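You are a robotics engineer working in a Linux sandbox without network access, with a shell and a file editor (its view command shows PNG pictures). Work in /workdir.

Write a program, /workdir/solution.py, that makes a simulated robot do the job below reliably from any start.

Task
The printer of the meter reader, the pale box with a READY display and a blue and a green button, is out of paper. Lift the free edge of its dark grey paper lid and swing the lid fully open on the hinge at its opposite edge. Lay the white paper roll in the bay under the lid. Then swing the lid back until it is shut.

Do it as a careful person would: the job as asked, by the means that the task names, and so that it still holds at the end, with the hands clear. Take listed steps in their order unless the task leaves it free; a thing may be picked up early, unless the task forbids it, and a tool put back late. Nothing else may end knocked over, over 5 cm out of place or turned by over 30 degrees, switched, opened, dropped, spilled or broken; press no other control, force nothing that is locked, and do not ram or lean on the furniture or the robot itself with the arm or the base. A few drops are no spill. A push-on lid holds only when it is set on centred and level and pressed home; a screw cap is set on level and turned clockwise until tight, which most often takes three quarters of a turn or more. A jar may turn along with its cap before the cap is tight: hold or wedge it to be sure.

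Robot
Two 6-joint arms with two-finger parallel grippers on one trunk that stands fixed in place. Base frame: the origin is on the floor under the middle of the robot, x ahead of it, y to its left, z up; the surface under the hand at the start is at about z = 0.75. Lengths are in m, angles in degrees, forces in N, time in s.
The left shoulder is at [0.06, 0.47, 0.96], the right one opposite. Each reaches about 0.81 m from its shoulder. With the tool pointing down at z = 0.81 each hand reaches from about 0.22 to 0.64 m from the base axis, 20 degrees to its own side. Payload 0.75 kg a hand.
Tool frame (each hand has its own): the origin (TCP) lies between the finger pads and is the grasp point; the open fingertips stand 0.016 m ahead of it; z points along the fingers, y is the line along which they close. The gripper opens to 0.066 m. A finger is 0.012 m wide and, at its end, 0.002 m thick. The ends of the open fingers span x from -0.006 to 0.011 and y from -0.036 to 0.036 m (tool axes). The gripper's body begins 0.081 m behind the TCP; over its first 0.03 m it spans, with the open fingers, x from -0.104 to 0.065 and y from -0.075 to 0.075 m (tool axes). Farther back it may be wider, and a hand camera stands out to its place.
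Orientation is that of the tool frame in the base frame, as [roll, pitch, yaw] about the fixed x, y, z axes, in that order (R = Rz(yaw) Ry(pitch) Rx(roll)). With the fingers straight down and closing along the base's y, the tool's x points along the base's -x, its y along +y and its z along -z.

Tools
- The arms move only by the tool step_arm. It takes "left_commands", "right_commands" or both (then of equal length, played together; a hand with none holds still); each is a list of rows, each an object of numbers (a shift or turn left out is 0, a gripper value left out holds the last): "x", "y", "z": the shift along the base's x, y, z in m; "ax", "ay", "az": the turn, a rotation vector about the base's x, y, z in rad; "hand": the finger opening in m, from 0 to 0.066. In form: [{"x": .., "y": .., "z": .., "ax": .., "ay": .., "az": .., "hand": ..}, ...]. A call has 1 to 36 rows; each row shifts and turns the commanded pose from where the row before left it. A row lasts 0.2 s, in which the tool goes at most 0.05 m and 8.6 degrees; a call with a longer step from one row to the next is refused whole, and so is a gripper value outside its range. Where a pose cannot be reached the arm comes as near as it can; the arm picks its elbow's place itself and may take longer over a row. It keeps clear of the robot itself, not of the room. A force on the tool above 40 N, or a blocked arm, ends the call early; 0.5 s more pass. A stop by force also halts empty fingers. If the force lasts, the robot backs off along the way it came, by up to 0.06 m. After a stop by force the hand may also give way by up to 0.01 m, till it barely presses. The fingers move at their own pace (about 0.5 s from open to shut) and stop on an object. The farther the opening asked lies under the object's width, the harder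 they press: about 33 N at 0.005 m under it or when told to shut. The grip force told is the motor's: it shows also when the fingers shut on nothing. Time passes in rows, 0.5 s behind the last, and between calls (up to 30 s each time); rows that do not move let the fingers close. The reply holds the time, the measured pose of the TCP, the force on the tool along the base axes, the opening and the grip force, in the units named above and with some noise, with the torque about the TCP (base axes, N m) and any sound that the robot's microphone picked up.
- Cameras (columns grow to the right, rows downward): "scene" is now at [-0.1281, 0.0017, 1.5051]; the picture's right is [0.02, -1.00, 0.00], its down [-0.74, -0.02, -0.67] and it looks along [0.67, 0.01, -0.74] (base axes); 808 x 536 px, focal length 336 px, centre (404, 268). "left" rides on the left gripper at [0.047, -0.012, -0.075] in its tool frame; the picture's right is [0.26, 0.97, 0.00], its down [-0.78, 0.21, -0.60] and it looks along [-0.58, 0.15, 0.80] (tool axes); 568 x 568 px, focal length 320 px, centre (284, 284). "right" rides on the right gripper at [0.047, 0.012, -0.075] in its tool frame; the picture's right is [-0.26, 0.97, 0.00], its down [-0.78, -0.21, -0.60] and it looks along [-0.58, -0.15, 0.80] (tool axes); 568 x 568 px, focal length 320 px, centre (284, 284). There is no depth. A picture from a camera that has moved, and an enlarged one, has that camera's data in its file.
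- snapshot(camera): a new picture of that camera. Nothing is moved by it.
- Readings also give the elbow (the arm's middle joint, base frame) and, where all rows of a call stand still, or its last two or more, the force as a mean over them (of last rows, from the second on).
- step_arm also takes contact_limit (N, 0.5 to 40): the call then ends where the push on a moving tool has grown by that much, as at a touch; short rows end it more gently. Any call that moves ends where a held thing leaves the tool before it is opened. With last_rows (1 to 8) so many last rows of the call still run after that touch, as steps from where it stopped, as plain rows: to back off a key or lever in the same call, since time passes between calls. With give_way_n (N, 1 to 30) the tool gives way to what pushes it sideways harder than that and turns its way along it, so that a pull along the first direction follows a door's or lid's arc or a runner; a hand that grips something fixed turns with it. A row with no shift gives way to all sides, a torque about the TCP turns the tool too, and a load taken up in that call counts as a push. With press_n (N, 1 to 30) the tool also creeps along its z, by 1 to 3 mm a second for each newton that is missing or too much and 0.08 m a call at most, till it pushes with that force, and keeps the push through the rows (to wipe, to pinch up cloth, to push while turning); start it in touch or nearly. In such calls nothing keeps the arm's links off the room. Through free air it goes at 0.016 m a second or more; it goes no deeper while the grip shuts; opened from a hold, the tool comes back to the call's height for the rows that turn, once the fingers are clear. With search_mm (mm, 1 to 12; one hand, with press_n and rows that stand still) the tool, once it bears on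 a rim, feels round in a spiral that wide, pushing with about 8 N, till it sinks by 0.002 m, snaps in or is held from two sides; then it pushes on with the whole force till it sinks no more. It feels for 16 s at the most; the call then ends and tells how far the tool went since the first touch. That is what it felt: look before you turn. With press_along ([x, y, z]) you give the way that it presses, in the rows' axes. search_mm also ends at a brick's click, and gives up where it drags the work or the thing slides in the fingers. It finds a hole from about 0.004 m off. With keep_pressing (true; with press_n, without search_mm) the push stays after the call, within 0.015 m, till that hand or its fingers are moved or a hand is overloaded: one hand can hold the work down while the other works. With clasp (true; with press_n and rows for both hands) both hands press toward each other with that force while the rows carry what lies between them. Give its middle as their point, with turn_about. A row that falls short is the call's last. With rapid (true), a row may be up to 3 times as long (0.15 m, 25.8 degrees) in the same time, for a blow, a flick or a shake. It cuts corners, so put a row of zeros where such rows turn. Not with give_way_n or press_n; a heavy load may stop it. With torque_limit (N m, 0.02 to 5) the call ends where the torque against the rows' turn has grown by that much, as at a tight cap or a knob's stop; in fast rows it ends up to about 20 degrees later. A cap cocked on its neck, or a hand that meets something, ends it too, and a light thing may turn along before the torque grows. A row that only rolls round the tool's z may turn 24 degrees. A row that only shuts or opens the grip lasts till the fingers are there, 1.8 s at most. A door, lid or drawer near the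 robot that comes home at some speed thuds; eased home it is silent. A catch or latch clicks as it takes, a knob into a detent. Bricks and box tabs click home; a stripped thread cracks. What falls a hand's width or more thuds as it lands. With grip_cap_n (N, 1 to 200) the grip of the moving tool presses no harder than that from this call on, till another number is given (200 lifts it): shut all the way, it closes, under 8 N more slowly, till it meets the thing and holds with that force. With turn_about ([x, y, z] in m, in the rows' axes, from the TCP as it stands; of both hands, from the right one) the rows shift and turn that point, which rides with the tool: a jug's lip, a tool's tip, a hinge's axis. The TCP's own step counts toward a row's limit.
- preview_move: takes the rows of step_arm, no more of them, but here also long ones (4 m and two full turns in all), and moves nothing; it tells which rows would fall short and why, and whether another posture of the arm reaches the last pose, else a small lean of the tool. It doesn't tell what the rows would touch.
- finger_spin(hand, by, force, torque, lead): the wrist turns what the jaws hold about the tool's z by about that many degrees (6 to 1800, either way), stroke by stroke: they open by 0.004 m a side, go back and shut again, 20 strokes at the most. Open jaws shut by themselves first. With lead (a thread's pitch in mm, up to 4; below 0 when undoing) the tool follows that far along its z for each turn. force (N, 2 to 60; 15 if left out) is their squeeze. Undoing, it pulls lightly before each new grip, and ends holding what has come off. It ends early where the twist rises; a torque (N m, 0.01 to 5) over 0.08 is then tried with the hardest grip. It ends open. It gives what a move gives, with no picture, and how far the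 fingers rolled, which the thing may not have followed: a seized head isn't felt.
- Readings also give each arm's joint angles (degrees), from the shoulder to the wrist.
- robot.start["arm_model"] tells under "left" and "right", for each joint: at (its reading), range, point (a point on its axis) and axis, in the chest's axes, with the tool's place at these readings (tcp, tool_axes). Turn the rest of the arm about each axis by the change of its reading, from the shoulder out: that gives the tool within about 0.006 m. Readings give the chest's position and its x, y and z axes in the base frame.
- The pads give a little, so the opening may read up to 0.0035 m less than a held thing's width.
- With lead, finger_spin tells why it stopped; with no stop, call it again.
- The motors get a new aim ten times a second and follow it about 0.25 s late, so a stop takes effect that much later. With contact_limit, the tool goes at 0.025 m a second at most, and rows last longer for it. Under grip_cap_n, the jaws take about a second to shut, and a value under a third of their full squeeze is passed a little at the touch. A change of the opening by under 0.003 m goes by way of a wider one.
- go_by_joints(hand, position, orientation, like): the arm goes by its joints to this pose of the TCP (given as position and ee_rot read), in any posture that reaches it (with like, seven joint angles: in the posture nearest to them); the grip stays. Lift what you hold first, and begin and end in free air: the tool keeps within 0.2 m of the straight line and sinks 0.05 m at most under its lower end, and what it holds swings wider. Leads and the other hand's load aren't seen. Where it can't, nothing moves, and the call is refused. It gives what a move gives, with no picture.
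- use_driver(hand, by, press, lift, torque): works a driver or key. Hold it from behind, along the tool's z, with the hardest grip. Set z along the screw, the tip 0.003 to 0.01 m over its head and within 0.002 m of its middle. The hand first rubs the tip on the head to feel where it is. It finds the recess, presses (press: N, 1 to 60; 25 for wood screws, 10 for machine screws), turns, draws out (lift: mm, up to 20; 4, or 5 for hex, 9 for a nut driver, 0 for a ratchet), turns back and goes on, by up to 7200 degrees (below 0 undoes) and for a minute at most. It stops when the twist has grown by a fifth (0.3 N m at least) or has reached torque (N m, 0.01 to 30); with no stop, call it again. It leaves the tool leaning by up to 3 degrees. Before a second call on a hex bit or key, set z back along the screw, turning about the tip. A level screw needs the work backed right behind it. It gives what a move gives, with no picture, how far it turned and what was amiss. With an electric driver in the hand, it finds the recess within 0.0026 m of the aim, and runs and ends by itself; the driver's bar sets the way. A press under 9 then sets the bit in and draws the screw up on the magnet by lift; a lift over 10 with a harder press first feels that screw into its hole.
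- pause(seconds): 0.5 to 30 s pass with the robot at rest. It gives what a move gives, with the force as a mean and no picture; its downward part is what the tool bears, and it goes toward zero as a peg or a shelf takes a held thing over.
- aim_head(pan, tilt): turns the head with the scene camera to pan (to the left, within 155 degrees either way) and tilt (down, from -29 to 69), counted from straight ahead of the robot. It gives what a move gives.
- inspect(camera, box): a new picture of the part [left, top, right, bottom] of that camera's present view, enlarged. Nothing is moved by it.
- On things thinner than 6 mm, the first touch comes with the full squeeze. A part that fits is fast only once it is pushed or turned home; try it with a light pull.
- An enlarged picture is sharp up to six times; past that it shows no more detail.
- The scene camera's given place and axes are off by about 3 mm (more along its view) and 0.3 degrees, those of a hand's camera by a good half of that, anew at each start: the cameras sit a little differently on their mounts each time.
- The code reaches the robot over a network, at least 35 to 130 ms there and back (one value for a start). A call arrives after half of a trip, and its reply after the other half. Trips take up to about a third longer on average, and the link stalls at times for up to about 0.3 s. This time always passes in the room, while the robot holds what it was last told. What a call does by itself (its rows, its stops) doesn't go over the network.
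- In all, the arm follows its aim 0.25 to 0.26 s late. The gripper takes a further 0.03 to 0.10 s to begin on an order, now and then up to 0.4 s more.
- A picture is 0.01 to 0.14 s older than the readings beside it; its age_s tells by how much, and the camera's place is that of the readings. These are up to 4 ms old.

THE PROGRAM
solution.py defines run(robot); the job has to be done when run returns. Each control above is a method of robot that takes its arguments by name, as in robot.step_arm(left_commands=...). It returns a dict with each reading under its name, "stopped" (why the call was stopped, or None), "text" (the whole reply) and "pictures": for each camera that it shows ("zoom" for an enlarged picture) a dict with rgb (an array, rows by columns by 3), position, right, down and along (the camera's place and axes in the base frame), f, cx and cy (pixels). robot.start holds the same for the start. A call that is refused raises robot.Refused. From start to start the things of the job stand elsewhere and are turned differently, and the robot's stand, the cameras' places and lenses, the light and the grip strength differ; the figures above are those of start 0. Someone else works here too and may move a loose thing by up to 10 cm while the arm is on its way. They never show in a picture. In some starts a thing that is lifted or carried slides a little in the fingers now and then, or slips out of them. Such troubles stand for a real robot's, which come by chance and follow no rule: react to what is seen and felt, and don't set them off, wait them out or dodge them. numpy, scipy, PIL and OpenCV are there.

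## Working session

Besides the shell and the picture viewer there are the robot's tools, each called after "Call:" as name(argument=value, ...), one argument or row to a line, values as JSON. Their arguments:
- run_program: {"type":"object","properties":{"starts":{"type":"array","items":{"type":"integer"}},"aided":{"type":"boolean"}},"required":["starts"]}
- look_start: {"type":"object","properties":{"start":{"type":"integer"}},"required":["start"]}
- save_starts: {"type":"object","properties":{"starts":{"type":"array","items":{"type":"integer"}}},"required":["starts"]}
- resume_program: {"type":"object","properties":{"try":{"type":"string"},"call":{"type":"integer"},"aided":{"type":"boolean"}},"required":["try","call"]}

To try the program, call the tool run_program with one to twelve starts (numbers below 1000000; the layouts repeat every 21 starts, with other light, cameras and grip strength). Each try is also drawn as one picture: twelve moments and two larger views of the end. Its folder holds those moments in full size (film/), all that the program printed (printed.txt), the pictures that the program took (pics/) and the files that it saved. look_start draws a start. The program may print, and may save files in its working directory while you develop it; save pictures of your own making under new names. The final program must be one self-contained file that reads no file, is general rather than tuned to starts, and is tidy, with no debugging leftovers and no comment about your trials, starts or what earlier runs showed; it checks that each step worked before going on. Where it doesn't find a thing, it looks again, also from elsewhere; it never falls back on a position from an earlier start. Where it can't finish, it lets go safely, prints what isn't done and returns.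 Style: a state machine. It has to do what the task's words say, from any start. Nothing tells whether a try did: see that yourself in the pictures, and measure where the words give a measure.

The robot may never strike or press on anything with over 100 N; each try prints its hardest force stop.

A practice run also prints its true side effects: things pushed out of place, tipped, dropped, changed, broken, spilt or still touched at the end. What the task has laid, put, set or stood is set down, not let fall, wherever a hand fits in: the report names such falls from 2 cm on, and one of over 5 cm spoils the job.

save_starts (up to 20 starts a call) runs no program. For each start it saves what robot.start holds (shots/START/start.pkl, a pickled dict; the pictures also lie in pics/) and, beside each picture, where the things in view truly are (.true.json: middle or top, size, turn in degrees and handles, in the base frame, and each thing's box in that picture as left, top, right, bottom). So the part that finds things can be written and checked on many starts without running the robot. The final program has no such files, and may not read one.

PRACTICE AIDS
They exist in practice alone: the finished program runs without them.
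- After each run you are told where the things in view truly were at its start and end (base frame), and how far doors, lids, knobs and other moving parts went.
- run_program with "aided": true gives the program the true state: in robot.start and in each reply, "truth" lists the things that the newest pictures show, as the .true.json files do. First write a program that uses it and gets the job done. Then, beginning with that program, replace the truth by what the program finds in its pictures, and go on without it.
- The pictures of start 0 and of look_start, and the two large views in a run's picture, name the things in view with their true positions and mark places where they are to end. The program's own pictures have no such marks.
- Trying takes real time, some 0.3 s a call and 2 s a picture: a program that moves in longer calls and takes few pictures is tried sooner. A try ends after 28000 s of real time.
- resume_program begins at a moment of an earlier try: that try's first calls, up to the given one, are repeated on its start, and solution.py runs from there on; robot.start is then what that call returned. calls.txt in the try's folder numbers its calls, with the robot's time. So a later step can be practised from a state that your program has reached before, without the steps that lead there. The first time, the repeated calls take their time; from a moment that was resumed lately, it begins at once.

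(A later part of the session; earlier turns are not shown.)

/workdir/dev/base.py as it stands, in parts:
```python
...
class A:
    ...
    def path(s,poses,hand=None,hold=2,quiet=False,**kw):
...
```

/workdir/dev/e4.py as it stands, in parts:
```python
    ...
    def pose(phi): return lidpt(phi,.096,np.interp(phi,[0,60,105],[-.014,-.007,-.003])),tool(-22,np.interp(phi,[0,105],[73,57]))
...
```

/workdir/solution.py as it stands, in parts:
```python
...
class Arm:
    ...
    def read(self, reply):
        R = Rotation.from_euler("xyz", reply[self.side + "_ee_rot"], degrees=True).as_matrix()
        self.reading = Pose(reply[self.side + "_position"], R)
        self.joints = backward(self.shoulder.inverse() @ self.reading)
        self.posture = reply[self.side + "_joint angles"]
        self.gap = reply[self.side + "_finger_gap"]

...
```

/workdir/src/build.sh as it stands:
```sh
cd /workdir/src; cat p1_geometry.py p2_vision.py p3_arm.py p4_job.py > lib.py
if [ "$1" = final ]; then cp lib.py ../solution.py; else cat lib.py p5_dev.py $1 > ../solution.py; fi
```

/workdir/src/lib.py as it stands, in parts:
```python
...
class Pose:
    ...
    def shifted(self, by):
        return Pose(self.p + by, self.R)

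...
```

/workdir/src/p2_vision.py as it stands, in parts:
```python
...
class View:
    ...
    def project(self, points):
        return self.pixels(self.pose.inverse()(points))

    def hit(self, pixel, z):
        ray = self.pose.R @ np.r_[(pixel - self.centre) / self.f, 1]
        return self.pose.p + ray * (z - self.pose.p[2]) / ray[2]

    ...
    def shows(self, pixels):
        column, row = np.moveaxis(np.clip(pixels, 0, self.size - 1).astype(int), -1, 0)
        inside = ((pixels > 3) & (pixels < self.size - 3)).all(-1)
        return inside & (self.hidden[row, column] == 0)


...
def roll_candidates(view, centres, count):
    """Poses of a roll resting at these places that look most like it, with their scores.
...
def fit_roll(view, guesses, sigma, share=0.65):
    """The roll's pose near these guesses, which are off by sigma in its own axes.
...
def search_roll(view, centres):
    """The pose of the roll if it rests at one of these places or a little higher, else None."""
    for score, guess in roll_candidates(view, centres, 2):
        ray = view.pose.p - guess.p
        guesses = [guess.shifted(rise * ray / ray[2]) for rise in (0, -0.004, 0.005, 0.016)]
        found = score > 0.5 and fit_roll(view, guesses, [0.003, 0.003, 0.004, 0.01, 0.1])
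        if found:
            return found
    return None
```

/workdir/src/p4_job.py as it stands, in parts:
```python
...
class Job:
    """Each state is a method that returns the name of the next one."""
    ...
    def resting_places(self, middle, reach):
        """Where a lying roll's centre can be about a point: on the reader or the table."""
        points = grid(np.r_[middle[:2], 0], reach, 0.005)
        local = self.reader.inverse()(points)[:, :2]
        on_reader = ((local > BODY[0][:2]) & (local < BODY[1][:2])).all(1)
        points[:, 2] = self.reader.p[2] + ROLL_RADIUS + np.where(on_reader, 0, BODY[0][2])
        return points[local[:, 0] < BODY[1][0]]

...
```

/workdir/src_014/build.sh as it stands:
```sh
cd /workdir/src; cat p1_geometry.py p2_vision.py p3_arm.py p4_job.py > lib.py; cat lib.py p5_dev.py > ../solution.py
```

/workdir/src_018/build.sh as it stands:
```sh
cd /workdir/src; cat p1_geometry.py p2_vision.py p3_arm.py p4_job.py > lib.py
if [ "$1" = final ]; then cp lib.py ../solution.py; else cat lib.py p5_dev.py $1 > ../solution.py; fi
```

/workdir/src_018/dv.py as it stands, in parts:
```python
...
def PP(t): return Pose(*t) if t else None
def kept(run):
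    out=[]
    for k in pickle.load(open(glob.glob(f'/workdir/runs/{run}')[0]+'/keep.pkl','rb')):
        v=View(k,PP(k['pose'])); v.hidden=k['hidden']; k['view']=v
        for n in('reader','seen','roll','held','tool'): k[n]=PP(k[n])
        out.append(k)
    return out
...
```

View /workdir/pics/a.png

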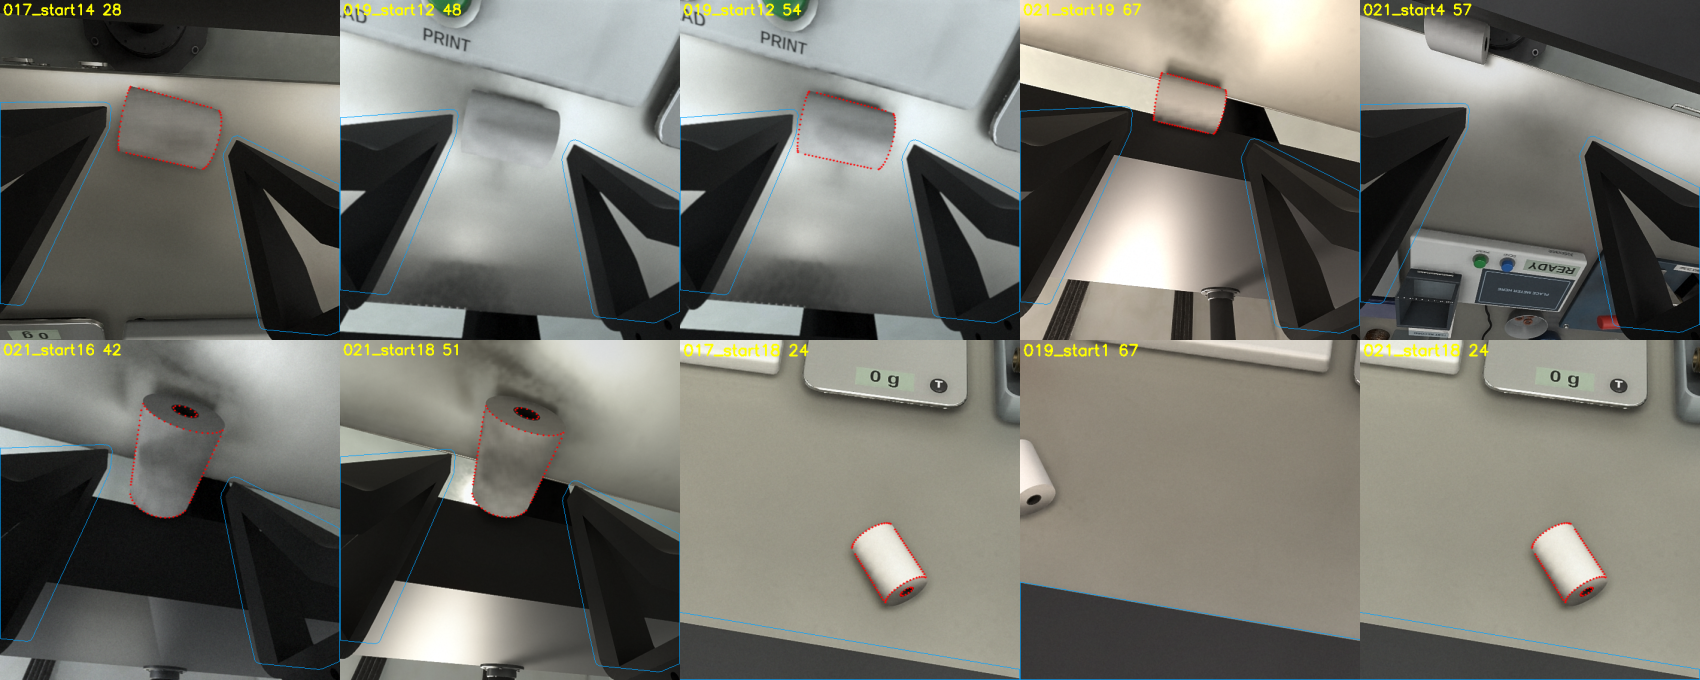

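```bash
cd /workdir; for d in runs/01[45789]_start* runs/021_*; do grep -A6 'STATE find_roll' $d/log.txt | grep -B1 '^found (' | grep cand | head -1 | sed 's/.*cand \[(\([0-9.]*\).*/\1/'; done | sort -n | tr '\n' ' '; echo; cd src; sed -i 's/found = score > 0.5 and fit_roll/found = score > 0.38 and fit_roll/' p2_vision.py; sh build.sh; time python3 t12.py
```

```text
0.63 0.67 0.68 0.69 0.69 0.71 0.79 0.84 0.84 0.85 0.86 0.87 0.89 0.89 0.9 0.9 0.9 0.91 0.91 0.91 0.91 0.91 0.92 0.92 0.92 0.93 0.94 0.95 0.95 0.96 0.96 
296 views; visible 184 found 173
FALSE ('017_start14', 24, np.True_, np.False_, np.False_, True, np.False_, False, 0.41, [(0.41, False), (0.33, True)])
FALSE ('017_start15', 24, np.True_, np.False_, np.False_, True, np.False_, False, 0.45, [(0.45, False), (0.41, False)])
FALSE ('017_start16', 24, np.True_, np.False_, np.False_, True, np.False_, False, 0.42, [(0.42, False), (0.33, True)])
missed ('017_start18', 24, np.True_, np.False_) 0.44
missed ('018_start4', 54, np.False_, np.False_) 0.4
missed ('018_start4', 65, np.False_, np.False_) 0.46
missed ('018_start4', 76, np.False_, np.False_) 0.44
missed ('019_start12', 48, np.False_, np.False_) 0.66
missed ('019_start12', 54, np.False_, np.False_) 0.66
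FALSE ('019_start19', 45, np.False_, np.False_, False, True, np.False_, False, 0.48, [(0.48, False), (0.44, False)])
FALSE ('019_start19', 46, np.False_, np.False_, False, True, np.False_, False, 0.48, [(0.48, False), (0.45, False)])
FALSE ('019_start19', 58, np.True_, np.False_, False, True, np.False_, False, 0.46, [(0.46, False), (0.37, False)])
FALSE ('019_start2', 24, np.True_, np.False_, np.False_, True, np.False_, False, 0.45, [(0.45, False), (0.41, False)])
FALSE ('019_start2', 51, np.True_, np.False_, False, True, np.False_, False, 0.38, [(0.38, False), (0.37, False)])
FALSE ('021_start14', 24, np.True_, np.False_, np.False_, True, np.False_, False, 0.41, [(0.41, False), (0.33, True)])
FALSE ('021_start14', 48, np.False_, np.True_, False, True, np.False_, False, 0.45, [(0.45, False), (0.43, False)])
FALSE ('021_start14', 81, np.False_, np.True_, False, True, np.False_, False, 0.39, [(0.39, False), (0.37, False)])
missed ('021_start16', 42, np.False_, np.False_) 0.4
missed ('021_start18', 24, np.True_, np.False_) 0.46
FALSE ('021_start18', 51, np.False_, np.False_, np.True_, True, np.False_, False, 0.41, [(0.41, False), (0.37, False)])
FALSE ('021_start19', 49, np.False_, np.False_, False, True, np.False_, False, 0.48, [(0.48, False), (0.46, False)])
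FALSE ('021_start19', 50, np.False_, np.False_, False, True, np.False_, False, 0.48, [(0.48, False), (0.45, False)])
FALSE ('021_start19', 62, np.True_, np.False_, False, True, np.False_, False, 0.44, [(0.44, False), (0.35, False)])
missed ('021_start19', 67, np.False_, np.False_) 0.81
FALSE ('021_start4', 43, np.False_, np.False_, False, True, np.False_, False, 0.42, [(0.42, False), (0.37, False)])
FALSE ('021_start4', 44, np.False_, np.False_, False, True, np.False_, False, 0.42, [(0.42, False), (0.34, False)])
FALSE ('021_start4', 57, np.False_, np.False_, np.True_, True, np.False_, False, 0.57, [(0.44, False)])
upright [(39, 0.88), (41, 0.97), (43, 0.87), (45, 0.95), (47, 0.86), (49, 0.97), (51, 0.88), (53, 0.92), (55, 0.95), (39, 0.74), (46, 0.56), (67, 0.73), (74, 0.47), (94, 0.78)]
decoy 0 [0.52, 0.52, 0.53, 0.54, 0.55, 0.56, 0.56, 0.59]
decoy 1 [0.42, 0.42, 0.42, 0.43, 0.43, 0.44, 0.44, 0.54]
real	2m48.768s
user	4m57.756s
sys	0m6.727s
```

```bash
cd /workdir/src; sed -i 's/found = score > 0.38 and fit_roll/found = score > 0.5 and fit_roll/' p2_vision.py; sh build.sh; grep -A3 'STATE find_roll' ../runs/017_start18/log.txt | cut -c1-140; cat > t14.py <<'E'
from dv import *
class J: resting_places=Job.resting_places
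k=[k for k in kept('017_start18') if k['n']==24][-1]; v=k['view']; j=J(); j.reader=k['reader']
c=np.array(k['truth']['printer paper roll']['centre']); print(c,v.hit(v.centre,.77),PP(k['fit'][0]).p,v.f,v.size)
for dx,dy in product((0,.001,.002,.003,.004),(0,.0025)):
    print(dx,dy,[(round(float(s),2),p.p.round(3).tolist()) for s,p in roll_candidates(v,j.resting_places([.33+dx,.05+dy],.22),1)])
E
python3 t14.py
```

```text
STATE find_roll
   #23 l 23 t 51.7 F [12.4, -1.8, 6.0] gap 0.066  
      miss [1.49 1.5  0.41] a [0, -22, 106, 0, 96, 0] tip [-322.76  356.42  297.84]
   cand [(0.91, [0.285, -0.065, 0.771], np.False_), (0.47, [0.49, 0.0, 0.771], np.False_)]
[ 0.29 -0.06  0.77] [0.52 0.13 0.77] [ 0.28 -0.07  0.77] 1451.3 [808 536]
0 0 [(0.91, [0.285, -0.065, 0.771])]
0 0.0025 [(0.91, [0.285, -0.062, 0.771])]
0.001 0 [(0.9, [0.286, -0.065, 0.771])]
0.001 0.0025 [(0.91, [0.286, -0.062, 0.771])]
0.002 0 [(0.86, [0.282, -0.065, 0.771])]
0.002 0.0025 [(0.88, [0.282, -0.067, 0.771])]
0.003 0 [(0.92, [0.283, -0.065, 0.771])]
0.003 0.0025 [(0.9, [0.283, -0.067, 0.771])]
0.004 0 [(0.92, [0.284, -0.065, 0.771])]
0.004 0.0025 [(0.89, [0.284, -0.067, 0.771])]
```

```bash
cd /workdir/src; cat > t15.py <<'E'
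from dv import *
import dv,os
from multiprocessing import Pool
class J: resting_places=Job.resting_places
best=[]
_fe=dv.fit_edges
def fe(*a,**k):
    f=_fe(*a,**k); best.append(f); return f
dv.fit_edges=fe
def one(r):
    out=[]
    for k in kept(r):
        if k['name'] not in('search','roll') or k['held'] or not k['reader']: continue
        t=k['truth'].get('printer paper roll')
        if not t: continue
        c=np.array(t['centre']); v=k['view']; j=J(); j.reader=k['reader']
        scene=v.size[0]!=v.size[1]
        mid=v.hit(v.centre,.77) if v.pose.R[2,2]<-.2 else c
        if v.shows(v.project(c)): mid=(mid+c)/2
        P=j.resting_places(mid,.22 if scene else .17)
        for s,g in roll_candidates(v,P,2):
            if s<.38: continue
            ray=v.pose.p-g.p; best.clear()
            f=fit_roll(v,[g.shifted(x*ray/ray[2]) for x in (0,-.004,.005,.016)],[0.003, 0.003, 0.004, 0.01, 0.1],share=.4)
            if f is None: continue
            fs=[b for b in best if b is not None and b.count>=25 and np.allclose((v.pose@b.pose).p,f.p)]
            out.append((r,k['n'],bool(scene),round(float(s),2),round(float(fs[0].share),2),int(fs[0].count),round(float(np.linalg.norm((f.p-c)[:2])),3),round(float(f.p[2]-g.p[2]),3),f.p.round(2).tolist()))
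    return out
runs=[os.path.basename(p) for p in sorted(glob.glob('/workdir/runs/01[789]_*')+glob.glob('/workdir/runs/021_*'))]
R=sum(Pool(2).map(one,runs),[]); pickle.dump(R,open('R.pkl','wb'))
T=[r for r in R if r[6]<.025]; F=[r for r in R if r[6]>=.025]
print(len(T),len(F))
print('weakest true'); [print(r) for r in sorted(T,key=lambda r:r[3]+r[4])[:16]]
print('strongest false'); [print(r) for r in sorted(F,key=lambda r:-r[3]-r[4])[:22]]
E
time python3 t15.py
```

```text
253 160
weakest true
('018_start3', 57, False, 0.42, 0.46, 35, 0.02, -0.003, [0.55, 0.04, 0.8])
('018_start4', 76, False, 0.39, 0.57, 43, 0.012, -0.002, [0.21, 0.05, 0.77])
('018_start4', 54, False, 0.39, 0.63, 48, 0.01, -0.002, [0.21, 0.05, 0.77])
('018_start4', 65, False, 0.44, 0.58, 44, 0.011, -0.003, [0.21, 0.05, 0.77])
('019_start12', 48, False, 0.61, 0.49, 37, 0.009, 0.004, [0.47, 0.1, 0.78])
('021_start16', 42, False, 0.38, 0.75, 66, 0.001, -0.001, [0.22, 0.1, 0.77])
('021_start6', 64, False, 0.55, 0.58, 44, 0.007, -0.001, [0.55, 0.11, 0.8])
('021_start18', 51, False, 0.42, 0.74, 65, 0.003, -0.001, [0.22, 0.1, 0.77])
('019_start12', 54, False, 0.62, 0.56, 38, 0.009, 0.005, [0.47, 0.1, 0.78])
('021_start4', 57, False, 0.56, 0.64, 49, 0.012, -0.005, [0.21, 0.07, 0.77])
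('019_start19', 60, False, 0.59, 0.68, 52, 0.007, -0.007, [0.2, 0.16, 0.76])
('018_start4', 63, False, 0.59, 0.69, 47, 0.012, -0.002, [0.21, 0.05, 0.77])
('021_start6', 62, False, 0.66, 0.62, 47, 0.007, -0.001, [0.55, 0.11, 0.8])
('021_start4', 59, False, 0.56, 0.74, 65, 0.012, -0.003, [0.21, 0.07, 0.77])
('019_start1', 67, True, 0.46, 0.85, 40, 0.003, 0.003, [0.31, 0.29, 0.78])
('021_start14', 46, False, 0.47, 0.88, 77, 0.004, -0.002, [0.33, 0.11, 0.78])
strongest false
('017_start20', 24, True, 0.59, 0.75, 36, 0.216, 0.0, [0.51, 0.02, 0.77])
('018_start9', 40, False, 0.5, 0.81, 29, 0.132, 0.017, [0.49, 0.05, 0.82])
('017_start34', 57, False, 0.6, 0.68, 52, 0.073, -0.009, [0.35, 0.43, 0.79])
('018_start9', 26, False, 0.51, 0.72, 26, 0.133, 0.015, [0.49, 0.05, 0.82])
('021_start11', 69, False, 0.47, 0.76, 41, 0.172, -0.01, [0.52, 0.09, 0.79])
('021_start15', 39, False, 0.56, 0.66, 45, 0.148, 0.014, [0.49, 0.08, 0.82])
('017_start14', 24, True, 0.4, 0.81, 35, 0.265, -0.01, [0.5, 0.05, 0.79])
('021_start14', 24, True, 0.4, 0.81, 35, 0.262, -0.005, [0.5, 0.05, 0.8])
('021_start14', 39, True, 0.42, 0.79, 34, 0.176, -0.006, [0.5, 0.05, 0.8])
('021_start14', 67, True, 0.41, 0.79, 34, 0.176, -0.005, [0.5, 0.05, 0.8])
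('019_start13', 43, False, 0.51, 0.68, 52, 0.085, -0.007, [0.35, 0.43, 0.79])
('021_start16', 24, True, 0.39, 0.8, 32, 0.239, 0.002, [0.5, 0.05, 0.8])
('018_start8', 34, True, 0.4, 0.78, 28, 0.077, -0.003, [0.51, 0.05, 0.8])
('021_start14', 94, True, 0.39, 0.79, 34, 0.177, -0.006, [0.5, 0.05, 0.8])
('017_start18', 42, False, 0.49, 0.68, 52, 0.071, 0.02, [0.55, 0.11, 0.82])
('019_start19', 58, True, 0.46, 0.71, 30, 0.484, 0.014, [0.63, -0.05, 0.79])
('021_start19', 83, False, 0.49, 0.67, 51, 0.078, 0.01, [0.55, 0.15, 0.81])
('018_start9', 24, True, 0.4, 0.75, 27, 0.142, 0.006, [0.5, 0.05, 0.81])
('021_start19', 50, False, 0.48, 0.67, 51, 0.352, 0.002, [0.55, 0.15, 0.8])
('019_start19', 45, False, 0.48, 0.66, 50, 0.356, 0.015, [0.55, 0.15, 0.82])
('019_start19', 46, False, 0.48, 0.66, 50, 0.355, 0.015, [0.55, 0.15, 0.82])
('021_start16', 69, False, 0.48, 0.66, 39, 0.077, 0.017, [0.55, 0.05, 0.82])
real	2m29.010s
user	4m20.248s
sys	0m4.543s
```

```bash
cd /workdir/src; sh build.sh final; cd ..; wc -l solution.py; awk 'length>100{print FILENAME": "FNR": "length}' solution.py; python3 -m pyflakes solution.py 2>&1 | head; python3 - <<'E'
import ast,re
src=open('/workdir/solution.py').read(); t=ast.parse(src)
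names=set()
for n in ast.walk(t):
    if isinstance(n,(ast.FunctionDef,ast.ClassDef)): names.add(n.name)
for n in t.body:
    if isinstance(n,ast.Assign):
        for x in ast.walk(n.targets[0]):
            if isinstance(x,ast.Name): names.add(x.id)
print('used once:',[n for n in names if len(re.findall(r'\b'+n+r'\b',src))<2])
print([l for l in src.split('\n') if re.search(r'open\(|truth|pickle|debug|trial[^s]|start \d',l)])
E
grep -n '#' solution.py | cut -c1-140
```

```text
1267 solution.py
python3.13: No module named pyflakes
used once: ['__call__', '__matmul__']
[]
21:# ------------------------------------------------------------------ geometry
106:# -------------------------------------------------------------------- shapes
107:# The reader's frame lies in the middle of the bay's floor: x points to the
108:# hinge, y along it toward the buttons, z up. The roll's x is its axis.
118:BUTTONS = np.array([[-0.094, 0.075, 0.0104], [-0.094, 0.125, 0.0104]])  # green, blue
121:PLATE = (-0.094, -0.047, -0.003), (0.0, 0.047, 0.003)  # in the lid's frame
125:DECK = (0.0, -0.7, 0.8), (0.176, 0.7, 0.835)  # the robot's own, in the base frame
126:DECK_MARGIN = 0.024  # nearer than this to the deck, the arm may not go on
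130:KNUCKLE = np.array([-0.0127, 0.0, -0.008])  # from here back, the fingers don't fit into the bay
131:FINGER = np.array([  # sections: z, least x, greatest x, thickness
134:HAND = [((-0.030, -0.075, -0.111), (0.035, 0.075, -0.081)),  # rail
135:        ((-0.104, -0.025, -0.111), (0.065, 0.025, -0.081)),  # bracket
136:        ((0.035, -0.028, -0.095), (0.065, 0.028, -0.060)),   # camera
137:        ((-0.030, -0.030, -0.230), (0.030, 0.030, -0.111))]  # wrist
187:# An edge model has a row for each sample: place, direction, brighter side.
249:# -------------------------------------------------------------------- vision
252:PIVOT = 0.09 * Z  # where the fingers are, in a hand camera's frame
556:# ----------------------------------------------------------------------- arm
560:# The range that plans use: short of the stops, of a straight elbow and of a straight wrist.
563:PLAY = np.array([0.2, 0.54, 0.3, 0.22, 0.25, 0.25])  # how far friction holds each joint back
564:# How far each joint gives under the level upper arm, forearm and hand.
566:STILL = 0.08  # a joint that turns less than this counts as resting
567:# Paces: the length of a row.
620:        self.trim = np.zeros((3, 6))  # added to each joint's lead, by its heading
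623:        self.anchored = False  # whether aim is exactly the commanded pose
749:# --------------------------------------------------------------------- plans
752:# The roll's centre in the tool's frame. Only when pinched by its end faces does it hang
753:# low enough below the fingertips for the bay; by its barrel it is moved on the table.
756:FAR, HOVER = 0.09, 0.028  # how far back from a grasp the hand stops to look
757:# Hand camera views of the reader: heading, tilt and roll of the tool.
837:# ------------------------------------------------------------- state machine
850:        self.scene = None   # the scene camera's present view
851:        self.reader = None  # the reader's pose
852:        self.doubt = None   # covariance of the arm's errors and the reader's pose
853:        self.roll = None    # the roll's pose where it lies
854:        self.grasp = None   # the tool's pose in the roll's frame for picking it up
855:        self.tried = []     # the tool's poses in all attempts to pick it up
856:        self.held = None    # the roll's pose in the tool's frame while it is held
857:        self.lid = [0]      # the angles at which the lid may stand
896:    # Looking with the scene camera
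916:    # Looking with the hand camera
989:        if found is None:  # in a shadow, half an outline at the same place will do
1004:    # Moving
1026:        # A nearly straight arm reads its friction as force, so it bends one joint at a time.
1074:    # States
```

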